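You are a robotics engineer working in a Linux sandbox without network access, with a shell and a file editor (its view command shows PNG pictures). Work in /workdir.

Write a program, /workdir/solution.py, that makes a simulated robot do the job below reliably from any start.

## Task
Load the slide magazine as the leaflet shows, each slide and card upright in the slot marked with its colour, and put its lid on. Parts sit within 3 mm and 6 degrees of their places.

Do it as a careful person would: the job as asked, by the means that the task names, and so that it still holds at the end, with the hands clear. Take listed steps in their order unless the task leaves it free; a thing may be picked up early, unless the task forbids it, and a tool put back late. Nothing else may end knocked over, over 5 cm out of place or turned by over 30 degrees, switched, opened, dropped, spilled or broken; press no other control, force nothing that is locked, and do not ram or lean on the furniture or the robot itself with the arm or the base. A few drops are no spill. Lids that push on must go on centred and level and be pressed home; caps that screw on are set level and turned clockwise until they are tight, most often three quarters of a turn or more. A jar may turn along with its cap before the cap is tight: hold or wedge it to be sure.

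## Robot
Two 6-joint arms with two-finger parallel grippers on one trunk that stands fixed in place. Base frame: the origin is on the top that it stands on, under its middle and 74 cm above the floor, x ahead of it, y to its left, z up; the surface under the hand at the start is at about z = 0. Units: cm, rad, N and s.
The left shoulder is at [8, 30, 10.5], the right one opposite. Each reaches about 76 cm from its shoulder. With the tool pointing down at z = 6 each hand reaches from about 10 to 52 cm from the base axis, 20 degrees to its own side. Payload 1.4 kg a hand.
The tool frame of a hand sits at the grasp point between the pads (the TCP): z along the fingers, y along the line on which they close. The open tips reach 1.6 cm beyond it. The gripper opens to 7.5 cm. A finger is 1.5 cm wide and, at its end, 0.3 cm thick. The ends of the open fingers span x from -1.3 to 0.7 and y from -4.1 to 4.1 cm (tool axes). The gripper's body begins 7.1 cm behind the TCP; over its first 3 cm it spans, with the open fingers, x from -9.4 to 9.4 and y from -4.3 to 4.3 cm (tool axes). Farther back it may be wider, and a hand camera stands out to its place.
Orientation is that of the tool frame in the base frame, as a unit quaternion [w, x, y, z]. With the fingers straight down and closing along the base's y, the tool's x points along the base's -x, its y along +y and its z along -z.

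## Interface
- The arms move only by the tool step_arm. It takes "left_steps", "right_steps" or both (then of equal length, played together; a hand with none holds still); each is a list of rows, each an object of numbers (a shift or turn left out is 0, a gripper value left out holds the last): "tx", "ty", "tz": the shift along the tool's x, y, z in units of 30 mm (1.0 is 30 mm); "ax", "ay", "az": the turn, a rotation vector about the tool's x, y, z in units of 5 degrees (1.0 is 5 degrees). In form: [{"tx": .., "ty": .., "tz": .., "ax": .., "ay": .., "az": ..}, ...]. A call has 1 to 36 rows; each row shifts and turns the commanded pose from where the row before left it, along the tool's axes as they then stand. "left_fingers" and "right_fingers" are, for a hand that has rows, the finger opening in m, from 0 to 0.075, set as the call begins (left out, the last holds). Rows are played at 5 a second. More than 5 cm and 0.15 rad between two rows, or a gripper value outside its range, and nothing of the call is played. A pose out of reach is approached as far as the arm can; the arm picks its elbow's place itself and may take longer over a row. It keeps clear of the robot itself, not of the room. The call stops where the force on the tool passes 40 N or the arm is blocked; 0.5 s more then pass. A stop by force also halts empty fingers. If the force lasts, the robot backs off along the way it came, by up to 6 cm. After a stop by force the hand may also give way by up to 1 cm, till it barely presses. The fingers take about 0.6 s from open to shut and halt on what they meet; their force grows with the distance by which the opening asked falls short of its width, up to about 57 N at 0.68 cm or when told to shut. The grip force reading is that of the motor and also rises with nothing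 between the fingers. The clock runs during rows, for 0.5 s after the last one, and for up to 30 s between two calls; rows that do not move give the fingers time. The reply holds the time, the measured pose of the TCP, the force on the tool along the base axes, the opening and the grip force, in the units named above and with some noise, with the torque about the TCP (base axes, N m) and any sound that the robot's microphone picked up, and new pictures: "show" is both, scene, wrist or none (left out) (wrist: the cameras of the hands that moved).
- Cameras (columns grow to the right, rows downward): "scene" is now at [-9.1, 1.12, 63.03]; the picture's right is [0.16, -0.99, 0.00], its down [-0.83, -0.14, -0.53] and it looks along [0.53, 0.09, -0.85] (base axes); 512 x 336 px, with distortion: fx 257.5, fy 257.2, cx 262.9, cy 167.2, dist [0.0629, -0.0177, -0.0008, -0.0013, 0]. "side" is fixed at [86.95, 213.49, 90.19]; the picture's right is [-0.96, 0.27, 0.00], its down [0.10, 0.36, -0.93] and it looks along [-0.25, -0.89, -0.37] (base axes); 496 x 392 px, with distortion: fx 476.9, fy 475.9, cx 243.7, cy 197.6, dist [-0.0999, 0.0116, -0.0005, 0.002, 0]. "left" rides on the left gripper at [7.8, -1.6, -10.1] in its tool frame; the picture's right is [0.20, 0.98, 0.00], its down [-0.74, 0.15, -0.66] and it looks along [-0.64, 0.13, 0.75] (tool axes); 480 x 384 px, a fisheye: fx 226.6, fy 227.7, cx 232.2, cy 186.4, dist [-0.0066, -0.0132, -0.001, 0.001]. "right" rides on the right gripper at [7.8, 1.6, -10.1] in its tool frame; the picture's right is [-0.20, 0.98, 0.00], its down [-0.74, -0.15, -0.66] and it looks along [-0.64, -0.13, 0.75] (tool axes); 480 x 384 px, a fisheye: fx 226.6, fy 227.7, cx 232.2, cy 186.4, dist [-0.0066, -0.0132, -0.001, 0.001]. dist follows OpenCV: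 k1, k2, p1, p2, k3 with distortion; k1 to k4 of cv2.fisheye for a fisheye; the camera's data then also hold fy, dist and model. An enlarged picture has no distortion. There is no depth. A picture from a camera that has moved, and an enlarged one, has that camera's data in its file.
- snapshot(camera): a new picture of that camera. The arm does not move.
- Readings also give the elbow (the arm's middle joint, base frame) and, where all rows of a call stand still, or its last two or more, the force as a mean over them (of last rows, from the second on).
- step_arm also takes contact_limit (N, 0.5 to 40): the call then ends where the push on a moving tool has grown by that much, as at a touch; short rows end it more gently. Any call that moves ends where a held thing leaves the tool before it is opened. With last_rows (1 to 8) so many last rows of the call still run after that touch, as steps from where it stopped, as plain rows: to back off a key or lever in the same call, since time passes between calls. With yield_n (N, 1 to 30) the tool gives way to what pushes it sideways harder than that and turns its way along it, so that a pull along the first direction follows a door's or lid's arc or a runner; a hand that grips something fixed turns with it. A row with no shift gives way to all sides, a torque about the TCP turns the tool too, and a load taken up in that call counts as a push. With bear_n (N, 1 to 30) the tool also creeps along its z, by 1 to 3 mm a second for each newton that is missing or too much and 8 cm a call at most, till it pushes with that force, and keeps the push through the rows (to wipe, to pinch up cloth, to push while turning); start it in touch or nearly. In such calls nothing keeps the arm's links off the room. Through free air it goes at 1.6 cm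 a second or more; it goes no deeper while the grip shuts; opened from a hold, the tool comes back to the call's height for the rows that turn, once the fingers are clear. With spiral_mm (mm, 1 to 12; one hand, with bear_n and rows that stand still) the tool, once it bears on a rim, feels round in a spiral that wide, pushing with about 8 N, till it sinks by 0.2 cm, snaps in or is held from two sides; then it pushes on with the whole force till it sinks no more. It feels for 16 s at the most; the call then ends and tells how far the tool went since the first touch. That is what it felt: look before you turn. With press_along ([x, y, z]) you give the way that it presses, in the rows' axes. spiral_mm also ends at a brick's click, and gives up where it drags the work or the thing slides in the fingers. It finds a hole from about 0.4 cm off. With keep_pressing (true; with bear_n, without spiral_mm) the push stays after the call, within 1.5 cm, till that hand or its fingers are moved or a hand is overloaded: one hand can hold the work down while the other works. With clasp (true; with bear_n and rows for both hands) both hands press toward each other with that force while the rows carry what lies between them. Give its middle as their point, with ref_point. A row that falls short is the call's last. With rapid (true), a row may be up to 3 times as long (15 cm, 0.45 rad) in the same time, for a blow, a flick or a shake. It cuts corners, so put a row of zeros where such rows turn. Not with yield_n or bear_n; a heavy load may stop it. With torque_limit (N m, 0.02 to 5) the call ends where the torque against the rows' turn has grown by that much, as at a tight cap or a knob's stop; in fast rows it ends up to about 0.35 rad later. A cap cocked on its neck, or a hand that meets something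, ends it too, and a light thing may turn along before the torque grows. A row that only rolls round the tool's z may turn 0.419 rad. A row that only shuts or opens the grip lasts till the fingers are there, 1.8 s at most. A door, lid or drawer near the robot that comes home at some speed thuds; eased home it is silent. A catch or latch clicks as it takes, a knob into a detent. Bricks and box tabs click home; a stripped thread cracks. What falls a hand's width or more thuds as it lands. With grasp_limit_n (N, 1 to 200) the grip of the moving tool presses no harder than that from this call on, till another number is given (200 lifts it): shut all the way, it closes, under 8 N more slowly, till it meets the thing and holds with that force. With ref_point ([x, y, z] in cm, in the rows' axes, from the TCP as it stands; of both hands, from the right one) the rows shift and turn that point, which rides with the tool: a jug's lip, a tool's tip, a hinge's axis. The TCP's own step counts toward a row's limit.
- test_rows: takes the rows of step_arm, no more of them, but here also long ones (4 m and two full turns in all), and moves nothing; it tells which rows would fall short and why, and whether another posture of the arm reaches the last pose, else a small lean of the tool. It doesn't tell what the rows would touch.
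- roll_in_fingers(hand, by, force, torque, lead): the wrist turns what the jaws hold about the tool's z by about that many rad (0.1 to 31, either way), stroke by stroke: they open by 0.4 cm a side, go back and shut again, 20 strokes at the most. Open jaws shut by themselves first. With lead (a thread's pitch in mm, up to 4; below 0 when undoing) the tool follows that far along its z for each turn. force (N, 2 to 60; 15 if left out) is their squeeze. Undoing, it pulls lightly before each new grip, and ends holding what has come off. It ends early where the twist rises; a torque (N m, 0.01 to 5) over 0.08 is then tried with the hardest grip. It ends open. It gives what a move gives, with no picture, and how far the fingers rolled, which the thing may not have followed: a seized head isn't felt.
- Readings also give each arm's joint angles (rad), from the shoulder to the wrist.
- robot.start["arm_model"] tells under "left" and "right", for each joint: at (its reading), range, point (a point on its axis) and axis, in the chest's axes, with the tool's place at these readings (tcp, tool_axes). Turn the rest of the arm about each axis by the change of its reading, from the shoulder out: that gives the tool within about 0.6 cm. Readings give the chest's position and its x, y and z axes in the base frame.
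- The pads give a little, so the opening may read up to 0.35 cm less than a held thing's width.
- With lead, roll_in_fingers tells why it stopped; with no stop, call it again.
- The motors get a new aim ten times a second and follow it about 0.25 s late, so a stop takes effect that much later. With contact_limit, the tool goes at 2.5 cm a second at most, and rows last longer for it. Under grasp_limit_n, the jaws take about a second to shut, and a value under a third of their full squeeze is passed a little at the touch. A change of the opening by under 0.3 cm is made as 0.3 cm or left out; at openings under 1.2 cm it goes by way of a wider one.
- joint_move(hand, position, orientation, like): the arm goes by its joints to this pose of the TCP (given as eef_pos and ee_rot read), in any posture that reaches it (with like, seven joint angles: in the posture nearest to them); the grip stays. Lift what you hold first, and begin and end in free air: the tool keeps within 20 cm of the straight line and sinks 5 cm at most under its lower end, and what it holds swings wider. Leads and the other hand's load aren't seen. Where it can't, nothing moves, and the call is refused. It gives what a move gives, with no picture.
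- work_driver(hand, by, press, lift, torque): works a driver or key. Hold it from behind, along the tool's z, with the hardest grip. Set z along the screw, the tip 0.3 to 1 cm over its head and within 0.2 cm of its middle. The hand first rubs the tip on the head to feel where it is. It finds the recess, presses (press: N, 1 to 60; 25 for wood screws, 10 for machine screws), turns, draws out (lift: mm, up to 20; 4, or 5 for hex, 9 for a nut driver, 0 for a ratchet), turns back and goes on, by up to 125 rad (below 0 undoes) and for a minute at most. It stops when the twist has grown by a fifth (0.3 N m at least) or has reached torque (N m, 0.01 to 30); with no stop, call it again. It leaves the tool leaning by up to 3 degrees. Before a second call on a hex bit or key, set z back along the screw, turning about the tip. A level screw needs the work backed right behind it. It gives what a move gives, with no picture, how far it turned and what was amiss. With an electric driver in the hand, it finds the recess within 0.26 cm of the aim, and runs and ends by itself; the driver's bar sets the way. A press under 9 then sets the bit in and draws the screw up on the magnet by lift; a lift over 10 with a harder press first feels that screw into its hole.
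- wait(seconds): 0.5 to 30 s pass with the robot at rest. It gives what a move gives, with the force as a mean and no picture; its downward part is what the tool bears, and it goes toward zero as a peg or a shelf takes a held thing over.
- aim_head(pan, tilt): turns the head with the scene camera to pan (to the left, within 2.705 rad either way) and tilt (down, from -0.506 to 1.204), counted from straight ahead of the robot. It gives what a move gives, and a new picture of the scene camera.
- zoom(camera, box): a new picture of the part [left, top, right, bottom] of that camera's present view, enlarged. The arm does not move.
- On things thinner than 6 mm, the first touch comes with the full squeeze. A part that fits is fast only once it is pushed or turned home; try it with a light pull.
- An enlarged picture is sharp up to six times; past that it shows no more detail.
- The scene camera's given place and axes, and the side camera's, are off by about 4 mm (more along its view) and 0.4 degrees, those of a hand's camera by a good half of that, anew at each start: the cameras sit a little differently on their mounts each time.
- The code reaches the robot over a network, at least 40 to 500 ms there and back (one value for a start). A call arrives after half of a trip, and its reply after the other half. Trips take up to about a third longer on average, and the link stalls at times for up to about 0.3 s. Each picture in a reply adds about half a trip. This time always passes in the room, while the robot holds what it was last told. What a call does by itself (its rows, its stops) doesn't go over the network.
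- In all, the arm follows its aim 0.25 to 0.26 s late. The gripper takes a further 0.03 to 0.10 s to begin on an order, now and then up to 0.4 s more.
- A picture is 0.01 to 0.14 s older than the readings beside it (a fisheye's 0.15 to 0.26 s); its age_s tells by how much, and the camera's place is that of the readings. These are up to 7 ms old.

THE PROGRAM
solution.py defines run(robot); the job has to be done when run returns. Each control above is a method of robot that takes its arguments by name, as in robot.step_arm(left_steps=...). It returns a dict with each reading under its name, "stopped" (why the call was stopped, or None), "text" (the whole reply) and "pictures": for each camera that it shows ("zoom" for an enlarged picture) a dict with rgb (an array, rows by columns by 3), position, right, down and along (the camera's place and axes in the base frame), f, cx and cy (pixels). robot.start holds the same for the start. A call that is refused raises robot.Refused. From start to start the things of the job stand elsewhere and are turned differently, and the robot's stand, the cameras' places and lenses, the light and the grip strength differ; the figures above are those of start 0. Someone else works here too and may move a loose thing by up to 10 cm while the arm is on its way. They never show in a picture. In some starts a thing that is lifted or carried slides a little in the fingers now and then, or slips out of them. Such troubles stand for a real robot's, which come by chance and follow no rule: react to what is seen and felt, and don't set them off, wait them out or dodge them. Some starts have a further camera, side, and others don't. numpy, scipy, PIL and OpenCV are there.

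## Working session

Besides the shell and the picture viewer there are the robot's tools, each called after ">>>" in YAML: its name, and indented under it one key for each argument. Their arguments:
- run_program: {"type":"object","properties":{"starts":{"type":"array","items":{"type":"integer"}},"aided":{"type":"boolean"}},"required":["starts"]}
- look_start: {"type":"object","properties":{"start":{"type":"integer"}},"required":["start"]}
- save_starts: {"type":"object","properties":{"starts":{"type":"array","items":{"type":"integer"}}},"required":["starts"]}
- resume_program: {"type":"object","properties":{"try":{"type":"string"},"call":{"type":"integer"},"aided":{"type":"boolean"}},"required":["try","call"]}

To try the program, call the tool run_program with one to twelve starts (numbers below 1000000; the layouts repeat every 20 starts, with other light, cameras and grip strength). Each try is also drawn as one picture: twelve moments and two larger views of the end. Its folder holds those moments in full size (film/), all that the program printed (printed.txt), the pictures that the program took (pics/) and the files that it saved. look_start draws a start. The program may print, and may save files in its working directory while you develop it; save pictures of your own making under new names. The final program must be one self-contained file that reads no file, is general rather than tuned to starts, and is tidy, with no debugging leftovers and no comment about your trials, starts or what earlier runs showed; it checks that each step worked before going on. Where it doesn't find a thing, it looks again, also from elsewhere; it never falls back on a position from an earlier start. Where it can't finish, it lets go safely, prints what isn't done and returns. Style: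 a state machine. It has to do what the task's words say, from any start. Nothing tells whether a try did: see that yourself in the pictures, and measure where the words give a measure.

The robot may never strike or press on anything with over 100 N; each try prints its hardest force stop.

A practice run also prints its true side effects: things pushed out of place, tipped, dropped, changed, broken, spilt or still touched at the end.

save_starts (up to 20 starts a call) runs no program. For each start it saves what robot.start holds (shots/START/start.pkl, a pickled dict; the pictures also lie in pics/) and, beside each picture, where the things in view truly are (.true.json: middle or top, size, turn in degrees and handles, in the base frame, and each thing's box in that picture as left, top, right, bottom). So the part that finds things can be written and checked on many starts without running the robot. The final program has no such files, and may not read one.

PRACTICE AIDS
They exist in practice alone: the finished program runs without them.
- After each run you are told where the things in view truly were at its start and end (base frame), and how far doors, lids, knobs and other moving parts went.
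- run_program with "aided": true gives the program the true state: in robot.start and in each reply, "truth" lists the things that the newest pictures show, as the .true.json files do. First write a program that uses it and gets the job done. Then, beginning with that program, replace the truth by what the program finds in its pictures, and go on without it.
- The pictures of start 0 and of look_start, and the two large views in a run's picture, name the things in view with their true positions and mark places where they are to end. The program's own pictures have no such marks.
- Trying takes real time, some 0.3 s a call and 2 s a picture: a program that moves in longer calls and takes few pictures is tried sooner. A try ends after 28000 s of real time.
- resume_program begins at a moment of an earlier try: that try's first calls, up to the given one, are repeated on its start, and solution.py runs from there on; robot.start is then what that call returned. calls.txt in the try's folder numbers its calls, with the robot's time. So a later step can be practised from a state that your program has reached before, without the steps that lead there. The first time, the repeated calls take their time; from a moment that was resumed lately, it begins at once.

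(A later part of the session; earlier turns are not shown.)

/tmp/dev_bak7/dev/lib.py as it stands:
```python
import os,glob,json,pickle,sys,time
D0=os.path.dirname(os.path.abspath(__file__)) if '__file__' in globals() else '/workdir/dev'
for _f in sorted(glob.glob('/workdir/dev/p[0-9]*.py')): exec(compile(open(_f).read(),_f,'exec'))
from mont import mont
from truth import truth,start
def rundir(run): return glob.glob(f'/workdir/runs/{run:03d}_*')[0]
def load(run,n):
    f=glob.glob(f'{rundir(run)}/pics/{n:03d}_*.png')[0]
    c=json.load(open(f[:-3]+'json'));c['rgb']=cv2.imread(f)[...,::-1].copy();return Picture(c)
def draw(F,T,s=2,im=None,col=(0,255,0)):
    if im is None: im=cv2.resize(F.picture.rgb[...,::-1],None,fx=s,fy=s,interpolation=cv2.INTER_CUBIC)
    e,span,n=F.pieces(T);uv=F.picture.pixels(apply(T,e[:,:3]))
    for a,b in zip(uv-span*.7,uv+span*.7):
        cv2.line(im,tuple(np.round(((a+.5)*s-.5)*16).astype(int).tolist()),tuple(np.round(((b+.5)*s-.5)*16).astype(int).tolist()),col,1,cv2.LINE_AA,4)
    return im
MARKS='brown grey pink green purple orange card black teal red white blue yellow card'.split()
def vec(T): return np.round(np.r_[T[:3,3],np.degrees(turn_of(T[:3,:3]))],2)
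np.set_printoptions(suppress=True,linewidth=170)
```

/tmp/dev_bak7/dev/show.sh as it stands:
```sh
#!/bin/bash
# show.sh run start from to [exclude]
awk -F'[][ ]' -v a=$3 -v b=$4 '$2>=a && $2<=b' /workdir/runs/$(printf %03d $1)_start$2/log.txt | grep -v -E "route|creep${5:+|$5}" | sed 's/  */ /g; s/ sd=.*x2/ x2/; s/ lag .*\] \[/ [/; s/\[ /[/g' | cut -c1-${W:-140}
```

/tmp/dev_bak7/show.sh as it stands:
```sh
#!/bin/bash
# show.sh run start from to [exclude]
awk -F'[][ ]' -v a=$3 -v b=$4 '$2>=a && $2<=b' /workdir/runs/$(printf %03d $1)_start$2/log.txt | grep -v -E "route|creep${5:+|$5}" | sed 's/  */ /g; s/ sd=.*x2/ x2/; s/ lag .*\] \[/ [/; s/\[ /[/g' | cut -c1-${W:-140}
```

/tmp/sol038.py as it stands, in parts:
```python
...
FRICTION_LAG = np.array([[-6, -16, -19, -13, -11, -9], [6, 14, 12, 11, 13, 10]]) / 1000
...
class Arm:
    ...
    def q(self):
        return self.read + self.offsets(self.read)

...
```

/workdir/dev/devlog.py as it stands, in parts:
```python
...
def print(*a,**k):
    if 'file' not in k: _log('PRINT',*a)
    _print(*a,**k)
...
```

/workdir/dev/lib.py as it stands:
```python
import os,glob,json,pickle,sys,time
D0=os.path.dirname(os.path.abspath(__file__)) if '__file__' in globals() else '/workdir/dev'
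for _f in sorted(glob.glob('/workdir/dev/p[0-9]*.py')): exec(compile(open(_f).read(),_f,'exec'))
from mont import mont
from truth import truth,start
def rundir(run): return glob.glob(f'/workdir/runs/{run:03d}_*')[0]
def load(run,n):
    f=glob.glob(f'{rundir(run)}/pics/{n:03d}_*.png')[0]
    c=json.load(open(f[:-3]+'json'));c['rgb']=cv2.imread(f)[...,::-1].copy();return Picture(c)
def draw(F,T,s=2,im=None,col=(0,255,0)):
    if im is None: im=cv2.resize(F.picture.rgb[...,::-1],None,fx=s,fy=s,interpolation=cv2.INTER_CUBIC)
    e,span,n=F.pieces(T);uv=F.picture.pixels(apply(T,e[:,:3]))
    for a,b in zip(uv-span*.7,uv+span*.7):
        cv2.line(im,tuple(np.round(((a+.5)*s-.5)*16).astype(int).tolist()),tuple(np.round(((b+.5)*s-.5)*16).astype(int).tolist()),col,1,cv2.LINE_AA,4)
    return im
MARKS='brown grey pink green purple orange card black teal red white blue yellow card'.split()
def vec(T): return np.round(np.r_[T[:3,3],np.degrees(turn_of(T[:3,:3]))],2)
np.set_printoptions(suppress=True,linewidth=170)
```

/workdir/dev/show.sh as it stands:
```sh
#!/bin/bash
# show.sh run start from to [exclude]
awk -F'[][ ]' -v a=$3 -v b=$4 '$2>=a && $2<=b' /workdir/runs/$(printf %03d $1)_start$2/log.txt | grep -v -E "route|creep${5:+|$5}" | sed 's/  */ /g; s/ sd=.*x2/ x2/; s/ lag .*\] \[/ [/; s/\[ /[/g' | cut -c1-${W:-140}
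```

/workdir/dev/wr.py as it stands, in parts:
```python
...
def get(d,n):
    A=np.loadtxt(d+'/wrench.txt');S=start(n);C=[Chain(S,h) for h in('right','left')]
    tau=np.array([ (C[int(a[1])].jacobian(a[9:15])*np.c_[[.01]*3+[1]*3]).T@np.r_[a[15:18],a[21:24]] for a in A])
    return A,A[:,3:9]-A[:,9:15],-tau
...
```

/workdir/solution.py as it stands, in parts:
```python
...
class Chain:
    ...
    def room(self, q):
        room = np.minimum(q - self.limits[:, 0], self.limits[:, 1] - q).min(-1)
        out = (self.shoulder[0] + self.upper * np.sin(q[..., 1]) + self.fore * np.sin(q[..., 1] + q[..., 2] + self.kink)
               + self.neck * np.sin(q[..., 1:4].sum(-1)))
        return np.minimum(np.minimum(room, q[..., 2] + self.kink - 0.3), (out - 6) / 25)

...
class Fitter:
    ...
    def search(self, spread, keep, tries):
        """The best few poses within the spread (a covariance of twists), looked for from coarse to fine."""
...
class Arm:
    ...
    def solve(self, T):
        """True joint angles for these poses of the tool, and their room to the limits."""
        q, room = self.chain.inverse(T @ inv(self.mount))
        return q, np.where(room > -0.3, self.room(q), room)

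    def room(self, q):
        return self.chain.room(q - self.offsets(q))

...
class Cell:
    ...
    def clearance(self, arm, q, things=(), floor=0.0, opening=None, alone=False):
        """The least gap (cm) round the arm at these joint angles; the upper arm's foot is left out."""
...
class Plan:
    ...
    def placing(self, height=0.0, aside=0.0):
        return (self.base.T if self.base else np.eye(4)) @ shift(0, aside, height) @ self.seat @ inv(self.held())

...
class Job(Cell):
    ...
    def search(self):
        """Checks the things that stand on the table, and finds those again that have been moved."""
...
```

View /workdir/v/a.png

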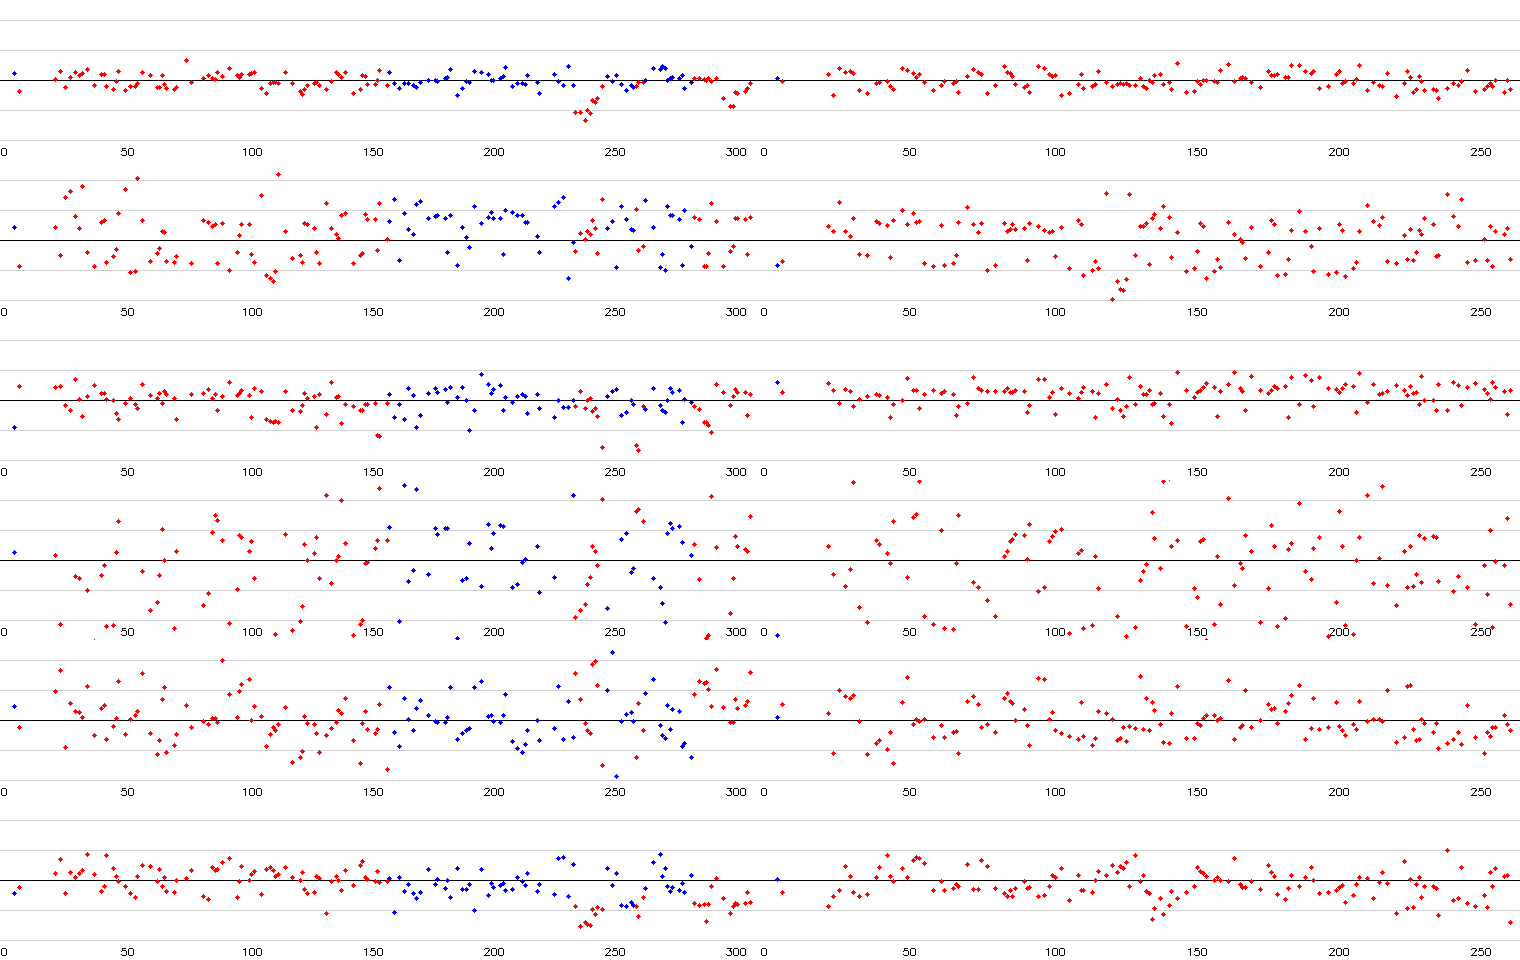

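```bash
cd /workdir/dev; cat > /tmp/w2.py <<'EOF'
from wr import *
for r,s in((40,5213),(40,4117)):
    A,lag,tau=get(f'../runs/{r:03d}_start{s}',s%20);way=A[:,24:30]
    sur=np.where(np.abs(way)>.99,lag-np.where(way>0,FRICTION_LAG[1],FRICTION_LAG[0]),0)
    prev={};print(s);big=[]
    for a,x,l in zip(A,sur,lag):
        h=int(a[1]);mv=a[9:15]-prev.get(h,a[9:15]);prev[h]=a[9:15]
        if np.abs(mv).max()>.15:
            big.append(x)
            if (np.abs(x)>[.009,.02,.016,.025,.018,.018]).any(): print(int(a[0]),h,(1000*x).round().astype(int),'lag',(1000*l).round().astype(int),'q',a[9:15].round(2),'mv',mv.round(2))
    print(len(big),(1000*np.percentile(np.abs(big),[50,80,90],axis=0)).round())
EOF
PYTHONPATH=. python3 /tmp/w2.py; W=200 ./show.sh 40 5213 70 80 '#'; grep -n route ../runs/040_start5213/log.txt | sed -n 8,60p | cut -c1-100 | awk 'NR%1==0' | grep -E "^[0-9]+:\[(7[0-9]|10[0-9]|23[0-9]|24[0-9]|28[0-9]|29[0-9]) "
```

```text
[71 156s] RELEASE right grey op=0.2 off=[-0.08 0.02 1.04 0.11 -0.17 -0.08]
[73 161s] INSPECT right grey op=1.01 off=[0. 0. 0. 0. 0. 0.]
[76 162s] CHOOSE right grey op=1.01 off=[0. 0.01 -0. -0.31 -0.07 0.06] DONE
[76 162s] APPROACH right pink op=1.01 grip=[0.6 0. 3.16 175.73 0. -38.96] cost=0.83 q=[1.03 0.54 1.33 0.83 1.5 -0.15]
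[77 172s] PRINT Trouble: the right arm is held up
[77 172s] RECOVER right pink op=2.39
[79 178s] SEARCH right pink op=2.39
95:[73 161s]     route 0.0s len 0.15/0.15 floor [2.  0.5] 0.5 things 0.5
102:[76 162s]     route 0.2s len 3.14/2.32 floor [1.7 1.6] 1.3 things 1.3
105:[78 173s]     route 0.0s len 1.39/1.39 floor [ 1.9 11.1] 1.9 things 2.9
149:[104 237s]     route 0.0s len 0.35/0.35 floor [1.9 1.8] 1.8 things 2.0
156:[107 239s]     route 0.1s len 2.95/2.71 floor [1.9 0.4] 0.4 things 2.7
361:[230 506s]     route 0.0s len 1.52/1.46 floor [1.1 2.2] 1.1 things 3.2
364:[232 511s]     route 0.0s len 1.24/1.24 floor [2.1 4.2] 2.1 things 3.8
367:[234 516s]     route 0.0s len 0.59/0.59 floor [4.3 2.6] 2.6 things 3.5
371:[236 520s]     route 0.0s len 2.24/2.24 floor [ 2.2 11.1] 2.2 things 3.5
373:[237 551s]     route 0.0s len 1.89/1.89 floor [11.1 -4.2] -4.2 things 3.3
387:[248 573s]     route 0.0s len 1.56/1.49 floor [0.4 1.4] 0.4 things 3.8
428:[282 638s]     route 0.0s len 0.15/0.15 floor [1.4 1.8] 1.4 things 1.5
434:[285 639s]     route 0.0s len 2.59/2.59 floor [ 1.9 11.1] 1.9 things 2.5
436:[286 647s]     route 0.0s len 1.45/1.45 floor [11.1  1.5] 1.5 things 2.6
449:[295 668s]     route 0.1s len 2.70/2.66 floor [-0.1  0.2] -0.1 things 2.4Traceback (most recent call last):
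  File "/tmp/w2.py", line 1, in <module>
    from wr import *
  File "/workdir/dev/wr.py", line 1, in <module>
    from lib import *
  File "/workdir/dev/lib.py", line 3, in <module>
    for _f in sorted(glob.glob('/workdir/dev/p[0-9]*.py')): exec(compile(open(_f).read(),_f,'exec'))
                                                            ~~~~^^^^^^^^^^^^^^^^^^^^^^^^^^^^^^^^^^^^
  File "/workdir/dev/p0_head.py", line 9, in <module>
    import cv2
ModuleNotFoundError: No module named 'cv2'
```

```bash
cd /workdir/dev; cp /tmp/w2.py w2.py; python3 w2.py
```

```text
5213
77 0 [ 15  65 -95  40  36   0] lag [   9   79 -114   51   25   -9] q [ 1.04  0.48  1.28  0.85  1.51 -0.11] mv [-0.58  0.67 -0.77 -0.4  -0.71 -1.8 ]
115 0 [  4  17 -18  13   0  -2] lag [ -2  31 -37  24  -4   8] q [1.2  0.73 0.75 1.12 1.61 0.04] mv [-0.    0.05 -0.39  0.33 -0.   -0.  ]
229 1 [ -1  14 -18   9  -2  -2] lag [  5  28  -6  -4 -13 -11] q [ 1.2   0.14  1.82  0.64  1.13 -1.8 ] mv [ 1.24  0.61  0.44 -0.28 -0.42 -1.82]
238 0 [-27  11  -7 -17   6 -33] lag [-21  -5   5  -6  19 -23] q [ 0.9  -0.54  2.47  1.01  1.94  1.25] mv [ 0.87 -0.08  1.15  0.18  0.32  1.22]
249 0 [ -7   9 -27   9  -7 -14] lag [-13  23 -46  -4 -18  -4] q [0.39 0.12 1.94 0.55 1.06 1.77] mv [-0.51  0.62 -0.32 -0.68 -0.87  0.5 ]
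264 0 [  0   0 -23  13   2 -13] lag [ -6 -16 -42  24  -9 -22] q [0.28 0.04 1.86 0.78 1.01 1.67] mv [-0.11 -0.08 -0.08  0.24 -0.05 -0.1 ]
63 [[ 2.  5.  5.  5.  2.  2.]
 [ 4.  8. 10.  8.  6.  6.]
 [ 6. 13. 13. 11.  8. 10.]]
4117
48 [[2. 3. 3. 3. 2. 5.]
 [4. 6. 6. 4. 5. 8.]
 [5. 8. 9. 6. 6. 9.]]
```

```bash
cd /workdir/dev; cat > cp.py <<'EOF'
"""load a checkpoint with the current code"""
import sys,os,pickle,numpy as np,glob
def load(path):
    G={'__name__':'sol'};src=''.join(open(f).read() for f in sorted(glob.glob('/workdir/dev/p[0-9]*.py')));exec(compile(src,'solution.py','exec'),G)
    class U(pickle.Unpickler):
        def persistent_load(s,k): return None if k=='robot' else G[k]
    return G,U(open(path,'rb')).load()
np.set_printoptions(suppress=True,linewidth=170,precision=2)
EOF
cat > t1.py <<'EOF'
from cp import *
for c in (147,199,269):
    G,j=load(f'/workdir/runs/038_start5009/cp/{c}.pkl')
    if c==147: j.plan=G['best_plan'](j,j.parts[4])
    p=j.plan;a=p.arm;others=[t for t in j.things if t is not p.part]
    for h in (6,3.7,2.7,2,1.0):
        T=p.placing(h);q,room=a.solve(T);print(c,h,'room',room.round(2),'gap',j.clearance(a,q,others,opening=5).round(2),'cam',(T@a.lens)[:3,3],'tilt',np.degrees(np.arccos(-T[2,2])).round())
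EOF
python3 t1.py; grep -h APPROACH ../runs/03[028]*/log.txt | sed 's/  */ /g; s/\[ /[/g' | awk '$5!="lid"' | python3 -c "
import sys,re
for l in sys.stdin:
    g=[float(x) for x in re.search(r'grip=\[(.*?)\]',l)[1].split()]
    if abs(g[3])>60 and abs(g[4])>60: print(l.strip()[:150])"
```

```text
147 6 room 0.68 gap 5.23 cam [ 31.85 -20.31  10.03] tilt 65.0
147 3.7 room 0.61 gap 2.99 cam [ 31.85 -20.31   7.73] tilt 65.0
147 2.7 room 0.59 gap 2.06 cam [ 31.85 -20.31   6.73] tilt 65.0
147 2 room 0.57 gap 1.44 cam [ 31.85 -20.31   6.03] tilt 65.0
147 1.0 room 0.55 gap 0.74 cam [ 31.85 -20.31   5.03] tilt 65.0
199 6 room 0.35 gap 1.71 cam [ 32.78 -18.9    5.45] tilt 84.0
199 3.7 room 0.31 gap -0.32 cam [ 32.78 -18.9    3.15] tilt 84.0
199 2.7 room 0.3 gap -0.89 cam [ 32.78 -18.9    2.15] tilt 84.0
199 2 room 0.29 gap -0.95 cam [ 32.78 -18.9    1.45] tilt 84.0
199 1.0 room 0.22 gap -1.86 cam [ 32.78 -18.9    0.45] tilt 84.0
269 6 room 0.37 gap 2.22 cam [ 32.76 -18.94   5.98] tilt 84.0
269 3.7 room 0.33 gap 0.11 cam [ 32.76 -18.95   3.68] tilt 84.0
269 2.7 room 0.31 gap -0.62 cam [ 32.76 -18.95   2.68] tilt 84.0
269 2 room 0.3 gap -0.91 cam [ 32.76 -18.95   1.98] tilt 84.0
269 1.0 room 0.28 gap -1.32 cam [ 32.76 -18.95   0.98] tilt 84.0
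[208 469s] APPROACH left black op=0.91 grip=[-0. -0.2 3. -122.05 122.05 10.68] cost=4.07 q=[0.65 -0.33 2.34 0.95 1.61 0.2 ]
[128 286s] APPROACH right purple op=0.82 grip=[-0. -1.42 2.64 -87.26 87.26 55.59] cost=4.59 q=[-0.32 0.91 1.04 0.35 0.68 -0.61]
[54 106s] APPROACH left grey op=0.79 grip=[-0. -1.17 2.89 -97.52 97.52 45.48] cost=4.16 q=[-0.14 0.79 1.12 0.5 1.06 -0.49]
[258 500s] APPROACH left red op=0.84 grip=[-0. -1.42 2.64 -87.26 87.26 55.59] cost=4.63 q=[-0.3 0.92 1.06 0.21 0.82 -0.45]
[252 485s] APPROACH left red op=0.83 grip=[-0. -1.35 2.73 -90.73 90.73 52.38] cost=4.37 q=[-0.26 0.91 1.01 0.36 0.88 -0.49]
[211 425s] APPROACH right black op=0.9 grip=[0. 0.2 3. 122.05 122.05 -10.68] cost=4.10 q=[-0.37 0.24 1.78 1.11 1.75 1.5 ]
[235 473s] APPROACH right teal op=5.63 grip=[-0. -0.2 3. -122.05 122.05 10.68] cost=4.09 q=[-0.13 0.38 1.55 1.18 1.4 -1.4 ]
[285 570s] APPROACH right white op=0.84 grip=[-0. -0.36 2.97 -122.05 -122.05 -10.68] cost=5.84 q=[-0.34 0.73 1.07 1.35 1.4 1.52]
[208 414s] APPROACH right black op=0.92 grip=[-0. -0.06 2.96 -124.72 124.72 5.45] cost=3.95 q=[-0.26 0.24 1.79 1.1 1.48 -1.53]
[236 466s] APPROACH right teal op=5.61 grip=[-0. -0.2 3. -122.05 122.05 10.68] cost=4.15 q=[-0.13 0.39 1.54 1.18 1.4 -1.39]
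[286 560s] APPROACH right white op=0.87 grip=[-0. -0.36 2.97 -122.05 -122.05 -10.68] cost=5.86 q=[-0.35 0.73 1.07 1.35 1.4 1.53]
[353 699s] APPROACH right yellow op=0.85 grip=[0. 0.22 2.94 124.72 -124.72 5.45] cost=4.23 q=[-0.19 0.56 1.37 1.22 1.66 -1.45]
[53 102s] APPROACH left grey op=0.86 grip=[-0. -1.17 2.89 -97.52 97.52 45.48] cost=4.17 q=[-0.13 0.8 1.1 0.5 1.06 -0.48]
[262 500s] APPROACH left red op=1.0 grip=[-0. -1.42 2.64 -87.26 87.26 55.59] cost=4.56 q=[-0.29 0.9 1.08 0.2 0.82 -0.45]
[257 539s] APPROACH left red op=0.83 grip=[-0. -1.35 2.73 -90.73 90.73 52.38] cost=4.40 q=[-0.26 0.9 1.03 0.36 0.88 -0.5 ]
[232 538s] APPROACH left black op=0.9 grip=[-0. -0.2 3. -122.05 122.05 10.68] cost=4.16 q=[0.65 -0.33 2.33 0.96 1.61 0.21]
[147 317s] APPROACH right purple op=0.81 grip=[-0. -1.42 2.64 -87.26 87.26 55.59] cost=4.61 q=[-0.32 0.92 1.03 0.35 0.68 -0.6 ]
[228 452s] APPROACH right black op=0.92 grip=[0. 0.2 3. 122.05 122.05 -10.68] cost=4.11 q=[-0.37 0.24 1.78 1.11 1.75 1.5 ]
[250 495s] APPROACH right teal op=5.62 grip=[-0. -0.2 3. -122.05 122.05 10.68] cost=4.15 q=[-0.13 0.38 1.56 1.17 1.4 -1.4 ]
[296 583s] APPROACH right white op=0.84 grip=[-0. -0.36 2.97 -122.05 -122.05 -10.68] cost=5.89 q=[-0.34 0.73 1.07 1.36 1.4 1.52]
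[367 718s] APPROACH right yellow op=0.84 grip=[0. 0.08 2.9 127.28 -127.28 -0. ] cost=4.19 q=[-0.22 0.54 1.39 1.21 1.57 -1.49]
```

```bash
cd /workdir/dev; cat > t2.py <<'EOF'
import re,glob,numpy as np,collections
tot=collections.Counter()
for f in sorted(glob.glob('/workdir/runs/03[028]_*/log.txt')+glob.glob('/workdir/runs/040_*/log.txt')):
    cur=None
    for l in open(f):
        if ' INSERT ' in l: cur=dict(name=' '.join(l.split()[3:6]),n=l.split()[0],d=[],off=re.search(r'off=\[(.*?)\]',l)[1].split())
        elif cur is not None:
            m=re.search(r'dip (\S+) \[(.*?)\] -> \[(.*?)\] \[(.*?)\]',l)
            if m: b,a,q=[np.array(m[i].split(),float) for i in (2,3,4)];cur['d'].append((float(m[1]),b[2],a[2],q[1],q[3],a[0],a[1]))
            w=l.split()[2]
            if w in('RELEASE','PRESS','ALIGN','RECOVER'):
                ok=w in('RELEASE','PRESS');d=cur['d'];np_=[i for i,x in enumerate(d) if x[1]-x[2]<.25*x[0] and x[3]>6]
                tot[ok,bool(np_),cur['name'].split()[1]=='lid']+=1
                if np_ and np_[0]<len(d)-1: print(f.split('/')[-2][:3],f.split('/')[-2][9:],cur['n'],cur['name'],w,' '.join(f'{x[2]:.1f}({x[3]:.0f},{x[4]:.0f})' for x in d))
                cur=None
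print(tot)
EOF
python3 t2.py
```

```text
032 3605 [398 right lid op=4.93 PRESS 1.0(25,-2) 0.9(8,-1) 0.9(7,3) 0.7(13,-2)
038 4616 [272 left red op=4.91 RELEASE 1.9(25,-9) 1.9(11,-16) 1.6(17,-10) 1.4(9,-4) 0.9(19,-5)
038 5009 [164 right purple op=4.92 ALIGN 1.9(21,-9) 1.9(14,-24) 1.8(9,-16) 1.8(12,-21) 1.5(10,-8)
038 5009 [180 right purple op=4.92 ALIGN 2.1(16,-18) 2.1(10,-19) 2.1(17,-28) 2.1(18,-30) 2.0(10,-16)
Counter({(True, False, False): 464, (False, False, False): 82, (True, False, True): 28, (False, True, False): 4, (True, True, True): 1, (True, True, False): 1})
```

```bash
cd /workdir/dev; f(){ awk -F'[][ ]' -v a=$2 -v b=$3 '$2>=a && $2<=b' ../runs/038_start$1/log.txt | grep -vE " W |route|creep|nudge" | sed 's/  */ /g; s/\[ /[/g; s/ sd=.*x2/ x2/' | cut -c1-175; }; f 4718 372 426 | grep -v "rack\|lid"; echo; f 4906 154 212 | grep -v "rack\|lid"
```

```text
[372 689s] #339 magazine s=0.84 c=0.89 n=126 d=[-0.03 0.08 0.04 0.1 0.01 0.11] x2=1
[373 689s] #341 yellow s=0.78 c=0.76 n=20 d=[-0.02 0.02 -0.01 -0.29 -0.04 0.03] x2=0
[373 689s] CHOOSE left yellow op=0.82 off=[-0.02 0.01 -0. -0.29 -0.04 0.01] DONE
[373 689s] APPROACH left card op=0.82 grip=[0.6 0. 3.16 175.73 0. -38.96] cost=0.79 q=[-0.31 0.43 1.55 0.81 1.83 0.61]
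[375 695s] #345 card s=0.64 c=0.66 n=36 d=[0. 0.05 -0. -0.38 0.05 0.06] x2=1
[377 699s] #348 card s=0.72 c=0.65 n=33 d=[0.02 0.03 -0.01 -0.06 0.06 -0.03] x2=1
[377 699s] GRASP left card op=2.41
[381 707s] #349 card s=0.76 c=0.78 n=24 d=[-0.05 -0. -0.03 0.1 0.75 -0.06] x2=1
[381 707s] CARRY left card op=0.24 off=[-30.69 -11.07 6.69 -0.51 1.18 11.33]
[383 712s] #351 card s=0.60 c=0.78 n=24 d=[-0.01 0. 0.01 -0.02 -0.15 -0.07] x2=0
[384 712s] #353 magazine s=0.80 c=0.92 n=131 d=[-0.01 -0.05 -0.05 -0.06 0.05 -0.08] x2=1
[384 712s] ALIGN left card op=0.24 off=[0.18 -1.48 6.33 -0.55 -1.3 0.56]
[386 716s] #355 card s=0.71 c=0.54 n=24 d=[-0.01 0.01 0. 0.03 0.01 0.09] x2=0
[387 716s] #357 magazine s=0.81 c=0.91 n=133 d=[-0.02 0.05 0.01 0.06 0.05 0.02] x2=0
[387 716s] INSERT left card op=0.24 off=[0.01 0.01 2.43 0.75 0.21 0.12]
[388 720s] dip 0.70 [0. 0.04 2.43 0.75 0.21 0.12] -> [-0.01 -0.1 2.15 0.29 0.06 0.02] [-2 5 6 -4 -1 -4] lag [-1 16 13 -17 11 6] [1 40 -1 -3 8 9] [-14 20] [-1.8, 0.8, 5.6]
[389 720s] #359 card s=0.67 c=0.54 n=24 d=[-0.01 0.01 -0.01 0.01 -0.08 0.06] x2=0
[390 720s] #361 magazine s=0.81 c=0.89 n=133 d=[-0.02 -0.03 -0.04 -0.01 0.08 -0.01] x2=1
[391 724s] ALIGN left card op=0.24 off=[-0.01 0.05 3.88 0.35 -0. 0.11]
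[393 726s] #363 card s=0.76 c=0.54 n=24 d=[-0. 0.01 -0. -0.02 -0.1 0.05] x2=0
[394 726s] #365 magazine s=0.83 c=0.90 n=133 d=[-0.08 -0.03 -0. 0.04 0.05 0.17] x2=1
[394 726s] INSERT left card op=0.24 off=[0.03 0.09 2.45 1.07 0.22 -0.2 ]
[395 730s] dip 0.73 [0.02 0.13 2.45 1.07 0.22 -0.2 ] -> [0.07 0.03 2.12 0.5 -0.04 -0.34] [-1 8 3 -3 -3 -4] lag [0 22 6 -10 11 10] [1 37 1 -4 9 8] [-14 20] [-1.2, 0.5, 4.0]
[396 730s] #367 card s=0.66 c=0.54 n=24 d=[-0. 0.01 -0. -0. -0.01 0.04] x2=0
[397 730s] #369 magazine s=0.81 c=0.89 n=134 d=[0.03 0.01 -0.03 0.01 0.08 -0.05] x2=1
[398 733s] ALIGN left card op=0.24 off=[0.07 0.07 3.84 0.63 -0.04 -0.07]
[400 736s] #371 card s=0.69 c=0.53 n=24 d=[-0. 0.01 -0. 0.02 -0.01 0.03] x2=0
[401 736s] #373 magazine s=0.81 c=0.89 n=134 d=[0.03 0.01 -0.01 0.05 0.05 -0.03] x2=0
[401 736s] INSERT left card op=0.24 off=[0.02 0.07 2.54 0.78 0.26 0.08]
[402 739s] dip 0.82 [0.01 0.11 2.54 0.78 0.26 0.08] -> [-0.02 -0.04 2.14 -0.01 0. 0.07] [-3 12 2 -2 -2 -4] lag [-3 16 15 -21 10 4] [1 37 3 -5 8 8] [-14 20] [-2.1, -0.2, 4.0]
[403 739s] #375 card s=0.69 c=0.54 n=24 d=[-0.01 0.01 -0. -0. -0.06 0.01] x2=0
[404 739s] #377 magazine s=0.82 c=0.88 n=132 d=[-0.02 -0.02 -0.02 0.01 0.06 0.01] x2=1
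[405 742s] ALIGN left card op=0.24 off=[-0.03 0. 3.83 0.32 0.04 0.04]
[407 745s] #379 card s=0.71 c=0.53 n=24 d=[-0.01 0.01 -0. 0.01 -0.05 0. ] x2=0
[408 745s] #381 magazine s=0.80 c=0.89 n=133 d=[0. -0. 0.01 0.04 0.04 0.04] x2=0
[408 745s] INSERT left card op=0.24 off=[-0.05 0.05 2.39 0.89 0.22 -0.04]
[409 749s] dip 0.67 [-0.06 0.09 2.4 0.89 0.22 -0.04] -> [-0.08 0.03 2.13 0.54 0.26 -0.27] [0 5 5 -6 1 -4] lag [1 19 7 -12 4 9] [0 39 -1 0 3 9] [-14 20] [-1.8, 0.8, 4.3]
[410 749s] #383 card s=0.67 c=0.53 n=24 d=[-0. 0. -0. -0. -0.03 0.02] x2=0
[411 749s] #385 magazine s=0.81 c=0.88 n=134 d=[0.05 -0.01 -0.02 -0. 0.07 -0.08] x2=1
[411 749s] PRINT Trouble: the card doesn't go in
[411 749s] RECOVER left card op=0.24 off=[-0.05 0.04 2.14 0.43 0.32 -0.1 ]
[414 758s] SEARCH left card op=0.24 off=[-12.36 -6.52 38.8 19.65 48.52 -40.99]
[415 758s] #387 magazine s=0.80 c=0.91 n=132 d=[-0.07 -0.15 0.01 0.04 -0.02 -0.2 ] x2=1
[418 758s] CHOOSE left card op=0.24 off=[-12.43 -6.42 38.78 19.72 48.47 -41.03]
[418 758s] CARRY left card op=0.24 off=[-12.43 -6.42 38.78 19.72 48.47 -41.03]
[420 768s] #395 card s=0.81 c=0.79 n=25 d=[0.02 0. -0. 0.05 -0.03 -0.08] x2=1
[421 768s] #397 magazine s=0.83 c=0.92 n=132 d=[0.02 -0. -0.03 -0.05 0.03 -0.14] x2=0
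[421 768s] ALIGN left card op=0.24 off=[-0.2 -1.4 6.67 -0.26 -0.28 0.66]
[423 773s] #399 card s=0.73 c=0.57 n=21 d=[0.01 -0. -0.01 0.02 -0.01 0.01] x2=0
[424 773s] #401 magazine s=0.82 c=0.90 n=135 d=[0.03 0.07 -0.02 0.04 0.05 0.04] x2=1
[425 776s] INSERT left card op=0.24 off=[-0.1 0.06 2.47 0.68 0.07 -0.21]
[426 778s] dip 0.74 [-0.11 0.09 2.47 0.68 0.07 -0.21] -> [-0.11 -0.12 1.58 -1.14 -0.2 -0.19] [0 33 0 -1 2 0] lag [4 11 1 -5 9 -11] [1 11 1 -4 5 -5] [-13 16] [-0.7, 0.4, 0.4]

[156 295s] #125 purple s=0.84 c=0.59 n=24 d=[0.14 0.01 0.11 0.01 -0.43 0.07] x2=3
[156 295s] CARRY left purple op=0.23 off=[-30.24 -1.77 6.63 -0.63 -0.43 -175.62]
[158 303s] #127 purple s=0.79 c=0.57 n=24 d=[-0. 0.01 0.02 0.01 0.02 -0. ] x2=0
[159 303s] #129 magazine s=0.82 c=0.81 n=159 d=[0.02 -0.07 -0.06 -0.06 -0.03 -0.09] x2=1
[159 303s] ALIGN left purple op=0.23 off=[-0.25 1.39 6.58 0.05 0.19 -0.21]
[161 308s] #131 purple s=0.74 c=0.51 n=24 d=[0. 0.01 0.02 0. 0.01 0.02] x2=0
[162 308s] #133 magazine s=0.83 c=0.92 n=146 d=[0.04 0.05 -0.02 0.03 0.03 -0.02] x2=0
[164 312s] INSERT left purple op=0.23 off=[0.09 0. 2.75 -1.02 -0.38 0.34]
[165 314s] dip 1.11 [-0.11 0.04 2.75 -1.02 -0.38 0.34] -> [-0.05 -0.09 2.01 -0.01 0.02 0.33] [0 18 2 -2 0 0] lag [4 11 2 -6 -14 11] [4 33 0 -4 -6 5] [-18 21] [-1.1, 0.5, 2.0]
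[166 314s] #135 purple s=0.72 c=0.51 n=24 d=[-0.01 0.01 0.01 -0.01 0.05 0.01] x2=0
[167 314s] #137 magazine s=0.82 c=0.91 n=141 d=[-0.05 -0.06 -0.03 0.01 0.03 0.04] x2=1
[168 318s] ALIGN left purple op=0.23 off=[0.06 0.07 3.63 0.07 -0.02 0.37]
[170 320s] #139 purple s=0.71 c=0.50 n=24 d=[0. 0.01 0.01 0.01 -0.04 0.01] x2=0
[171 320s] #141 magazine s=0.83 c=0.93 n=146 d=[0.02 0.03 0.01 -0.04 0.01 -0. ] x2=0
[173 325s] INSERT left purple op=0.23 off=[-0.04 -0.07 2.63 -1.16 0.13 -0.22]
[174 327s] dip 1.00 [0.04 0.12 2.63 -1.16 0.13 -0.22] -> [0.02 -0.02 2.05 -0.33 0.42 -0.12] [-2 15 1 -1 1 0] lag [4 11 1 -4 -12 12] [5 34 0 -3 -7 5] [-18 21] [-0.8, -0.2, 4.2]
[175 327s] #143 purple s=0.74 c=0.44 n=24 d=[-0. 0.01 0.01 -0. 0.01 0.02] x2=0
[176 327s] #145 magazine s=0.82 c=0.92 n=141 d=[-0.04 -0.04 -0.02 0.01 0.03 0.05] x2=1
[177 331s] ALIGN left purple op=0.23 off=[-0.07 -0.02 3.7 -0.35 0.43 -0.2 ]
[179 333s] #147 purple s=0.73 c=0.50 n=24 d=[-0. 0.01 0.01 0.01 0. -0. ] x2=0
[180 333s] #149 magazine s=0.83 c=0.92 n=146 d=[0.06 0.04 -0.01 0.01 0. -0.05] x2=0
[182 338s] INSERT left purple op=0.23 off=[0. -0.05 2.62 -0.89 0.14 0.02]
[183 340s] dip 0.98 [0.01 0.09 2.62 -0.89 0.14 0.02] -> [0.05 0. 2.07 -0.15 0.39 -0.01] [1 13 2 -2 1 0] lag [4 11 2 -5 -14 13] [3 34 0 -3 -7 5] [-18 21] [-0.8, -0.1, 4.8]
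[184 340s] #151 purple s=0.74 c=0.44 n=24 d=[-0.01 0.01 0. -0. 0.05 0.01] x2=0
[185 340s] #153 magazine s=0.83 c=0.92 n=141 d=[-0. -0.06 -0.03 -0. 0.04 0.01] x2=1
[186 344s] ALIGN left purple op=0.23 off=[-0.03 0.05 3.71 0.02 0.35 0.01]
[188 346s] #155 purple s=0.75 c=0.51 n=24 d=[-0. 0.01 0. 0. -0. 0.01] x2=0
[189 346s] #157 magazine s=0.83 c=0.92 n=146 d=[0.05 0.04 -0.01 0.02 -0. -0.01] x2=0
[191 350s] INSERT left purple op=0.23 off=[0.02 -0.03 2.66 -0.95 0.19 0.14]
[192 352s] dip 1.03 [-0.01 0.07 2.66 -0.95 0.19 0.14] -> [-0.04 -0.05 2.05 -0.18 0.48 0.14] [-2 14 3 -4 0 -2] lag [5 11 4 -6 -13 5] [6 35 1 -3 -6 7] [-18 21] [-1.9, 0.4, 4.8]
[193 352s] #159 purple s=0.75 c=0.44 n=24 d=[-0. -0. 0. -0.02 0.05 0. ] x2=0
[194 352s] #161 magazine s=0.83 c=0.92 n=141 d=[-0.08 -0.05 -0.01 -0.01 0.04 0.08] x2=1
[194 352s] RECOVER left purple op=0.23 off=[-0.09 -0.03 2.08 -0.22 0.52 0.06]
[197 362s] SEARCH left purple op=0.23 off=[6.3 14.81 39.09 -18.4 -50.77 -37.73]
[198 362s] #163 magazine s=0.81 c=0.96 n=170 d=[-0.11 -0.06 0.01 -0.02 0.05 -0.13] x2=1
[201 362s] CHOOSE left purple op=0.23 off=[6.26 14.76 39.11 -18.4 -50.81 -37.73]
[201 362s] CARRY left purple op=0.23 off=[6.26 14.76 39.11 -18.4 -50.81 -37.73]
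[203 375s] #171 purple s=0.80 c=0.54 n=24 d=[-0. -0.01 0. -0.03 0.04 -0.01] x2=0
[204 375s] #173 magazine s=0.83 c=0.81 n=159 d=[0.09 0.02 -0.03 -0.03 -0.01 -0.13] x2=1
[204 375s] ALIGN left purple op=0.23 off=[0.19 1.52 6.35 0.58 0.1 0.31]
[206 379s] #175 purple s=0.73 c=0.56 n=20 d=[-0. -0. 0. -0.02 0.03 0. ] x2=0
[207 379s] #177 magazine s=0.82 c=0.93 n=147 d=[0.02 0.04 -0.02 0.02 0.02 0.05] x2=0
[208 382s] INSERT left purple op=0.23 off=[0.1 -0.09 2.72 -0.77 -0.39 0.38]
[209 385s] dip 1.09 [-0.12 0.12 2.72 -0.77 -0.39 0.38] -> [-0.08 -0.01 1.95 0.35 -0.06 0.38] [1 20 1 -1 2 0] lag [5 11 4 14 7 9] [3 28 2 7 5 5] [-17 19] [0.1, 0.8, 2.3]
[210 387s] dip 0.74 [-0.08 -0.01 1.95 0.35 -0.06 0.38] -> [-0.1 -0.13 1.36 1.21 0.18 0.4 ] [-1 16 1 -1 1 0] lag [3 28 2 7 5 5] [4 23 2 7 4 5] [-17 19] [-0.7, 0.7, 0.7]
[211 388s] dip 0.36 [-0.1 -0.13 1.36 1.21 0.18 0.4 ] -> [-0.1 -0.13 0.91 1.67 0.36 0.41] [0 12 1 -4 0 0] lag [4 23 2 7 4 5] [4 21 1 10 4 5] [-17 19] [-1.3, 1.2, 0.2]
[212 388s] #179 purple s=0.65 c=0.50 n=15 d=[0. -0. 0.01 -0.02 0.02 -0.02] x2=0
```

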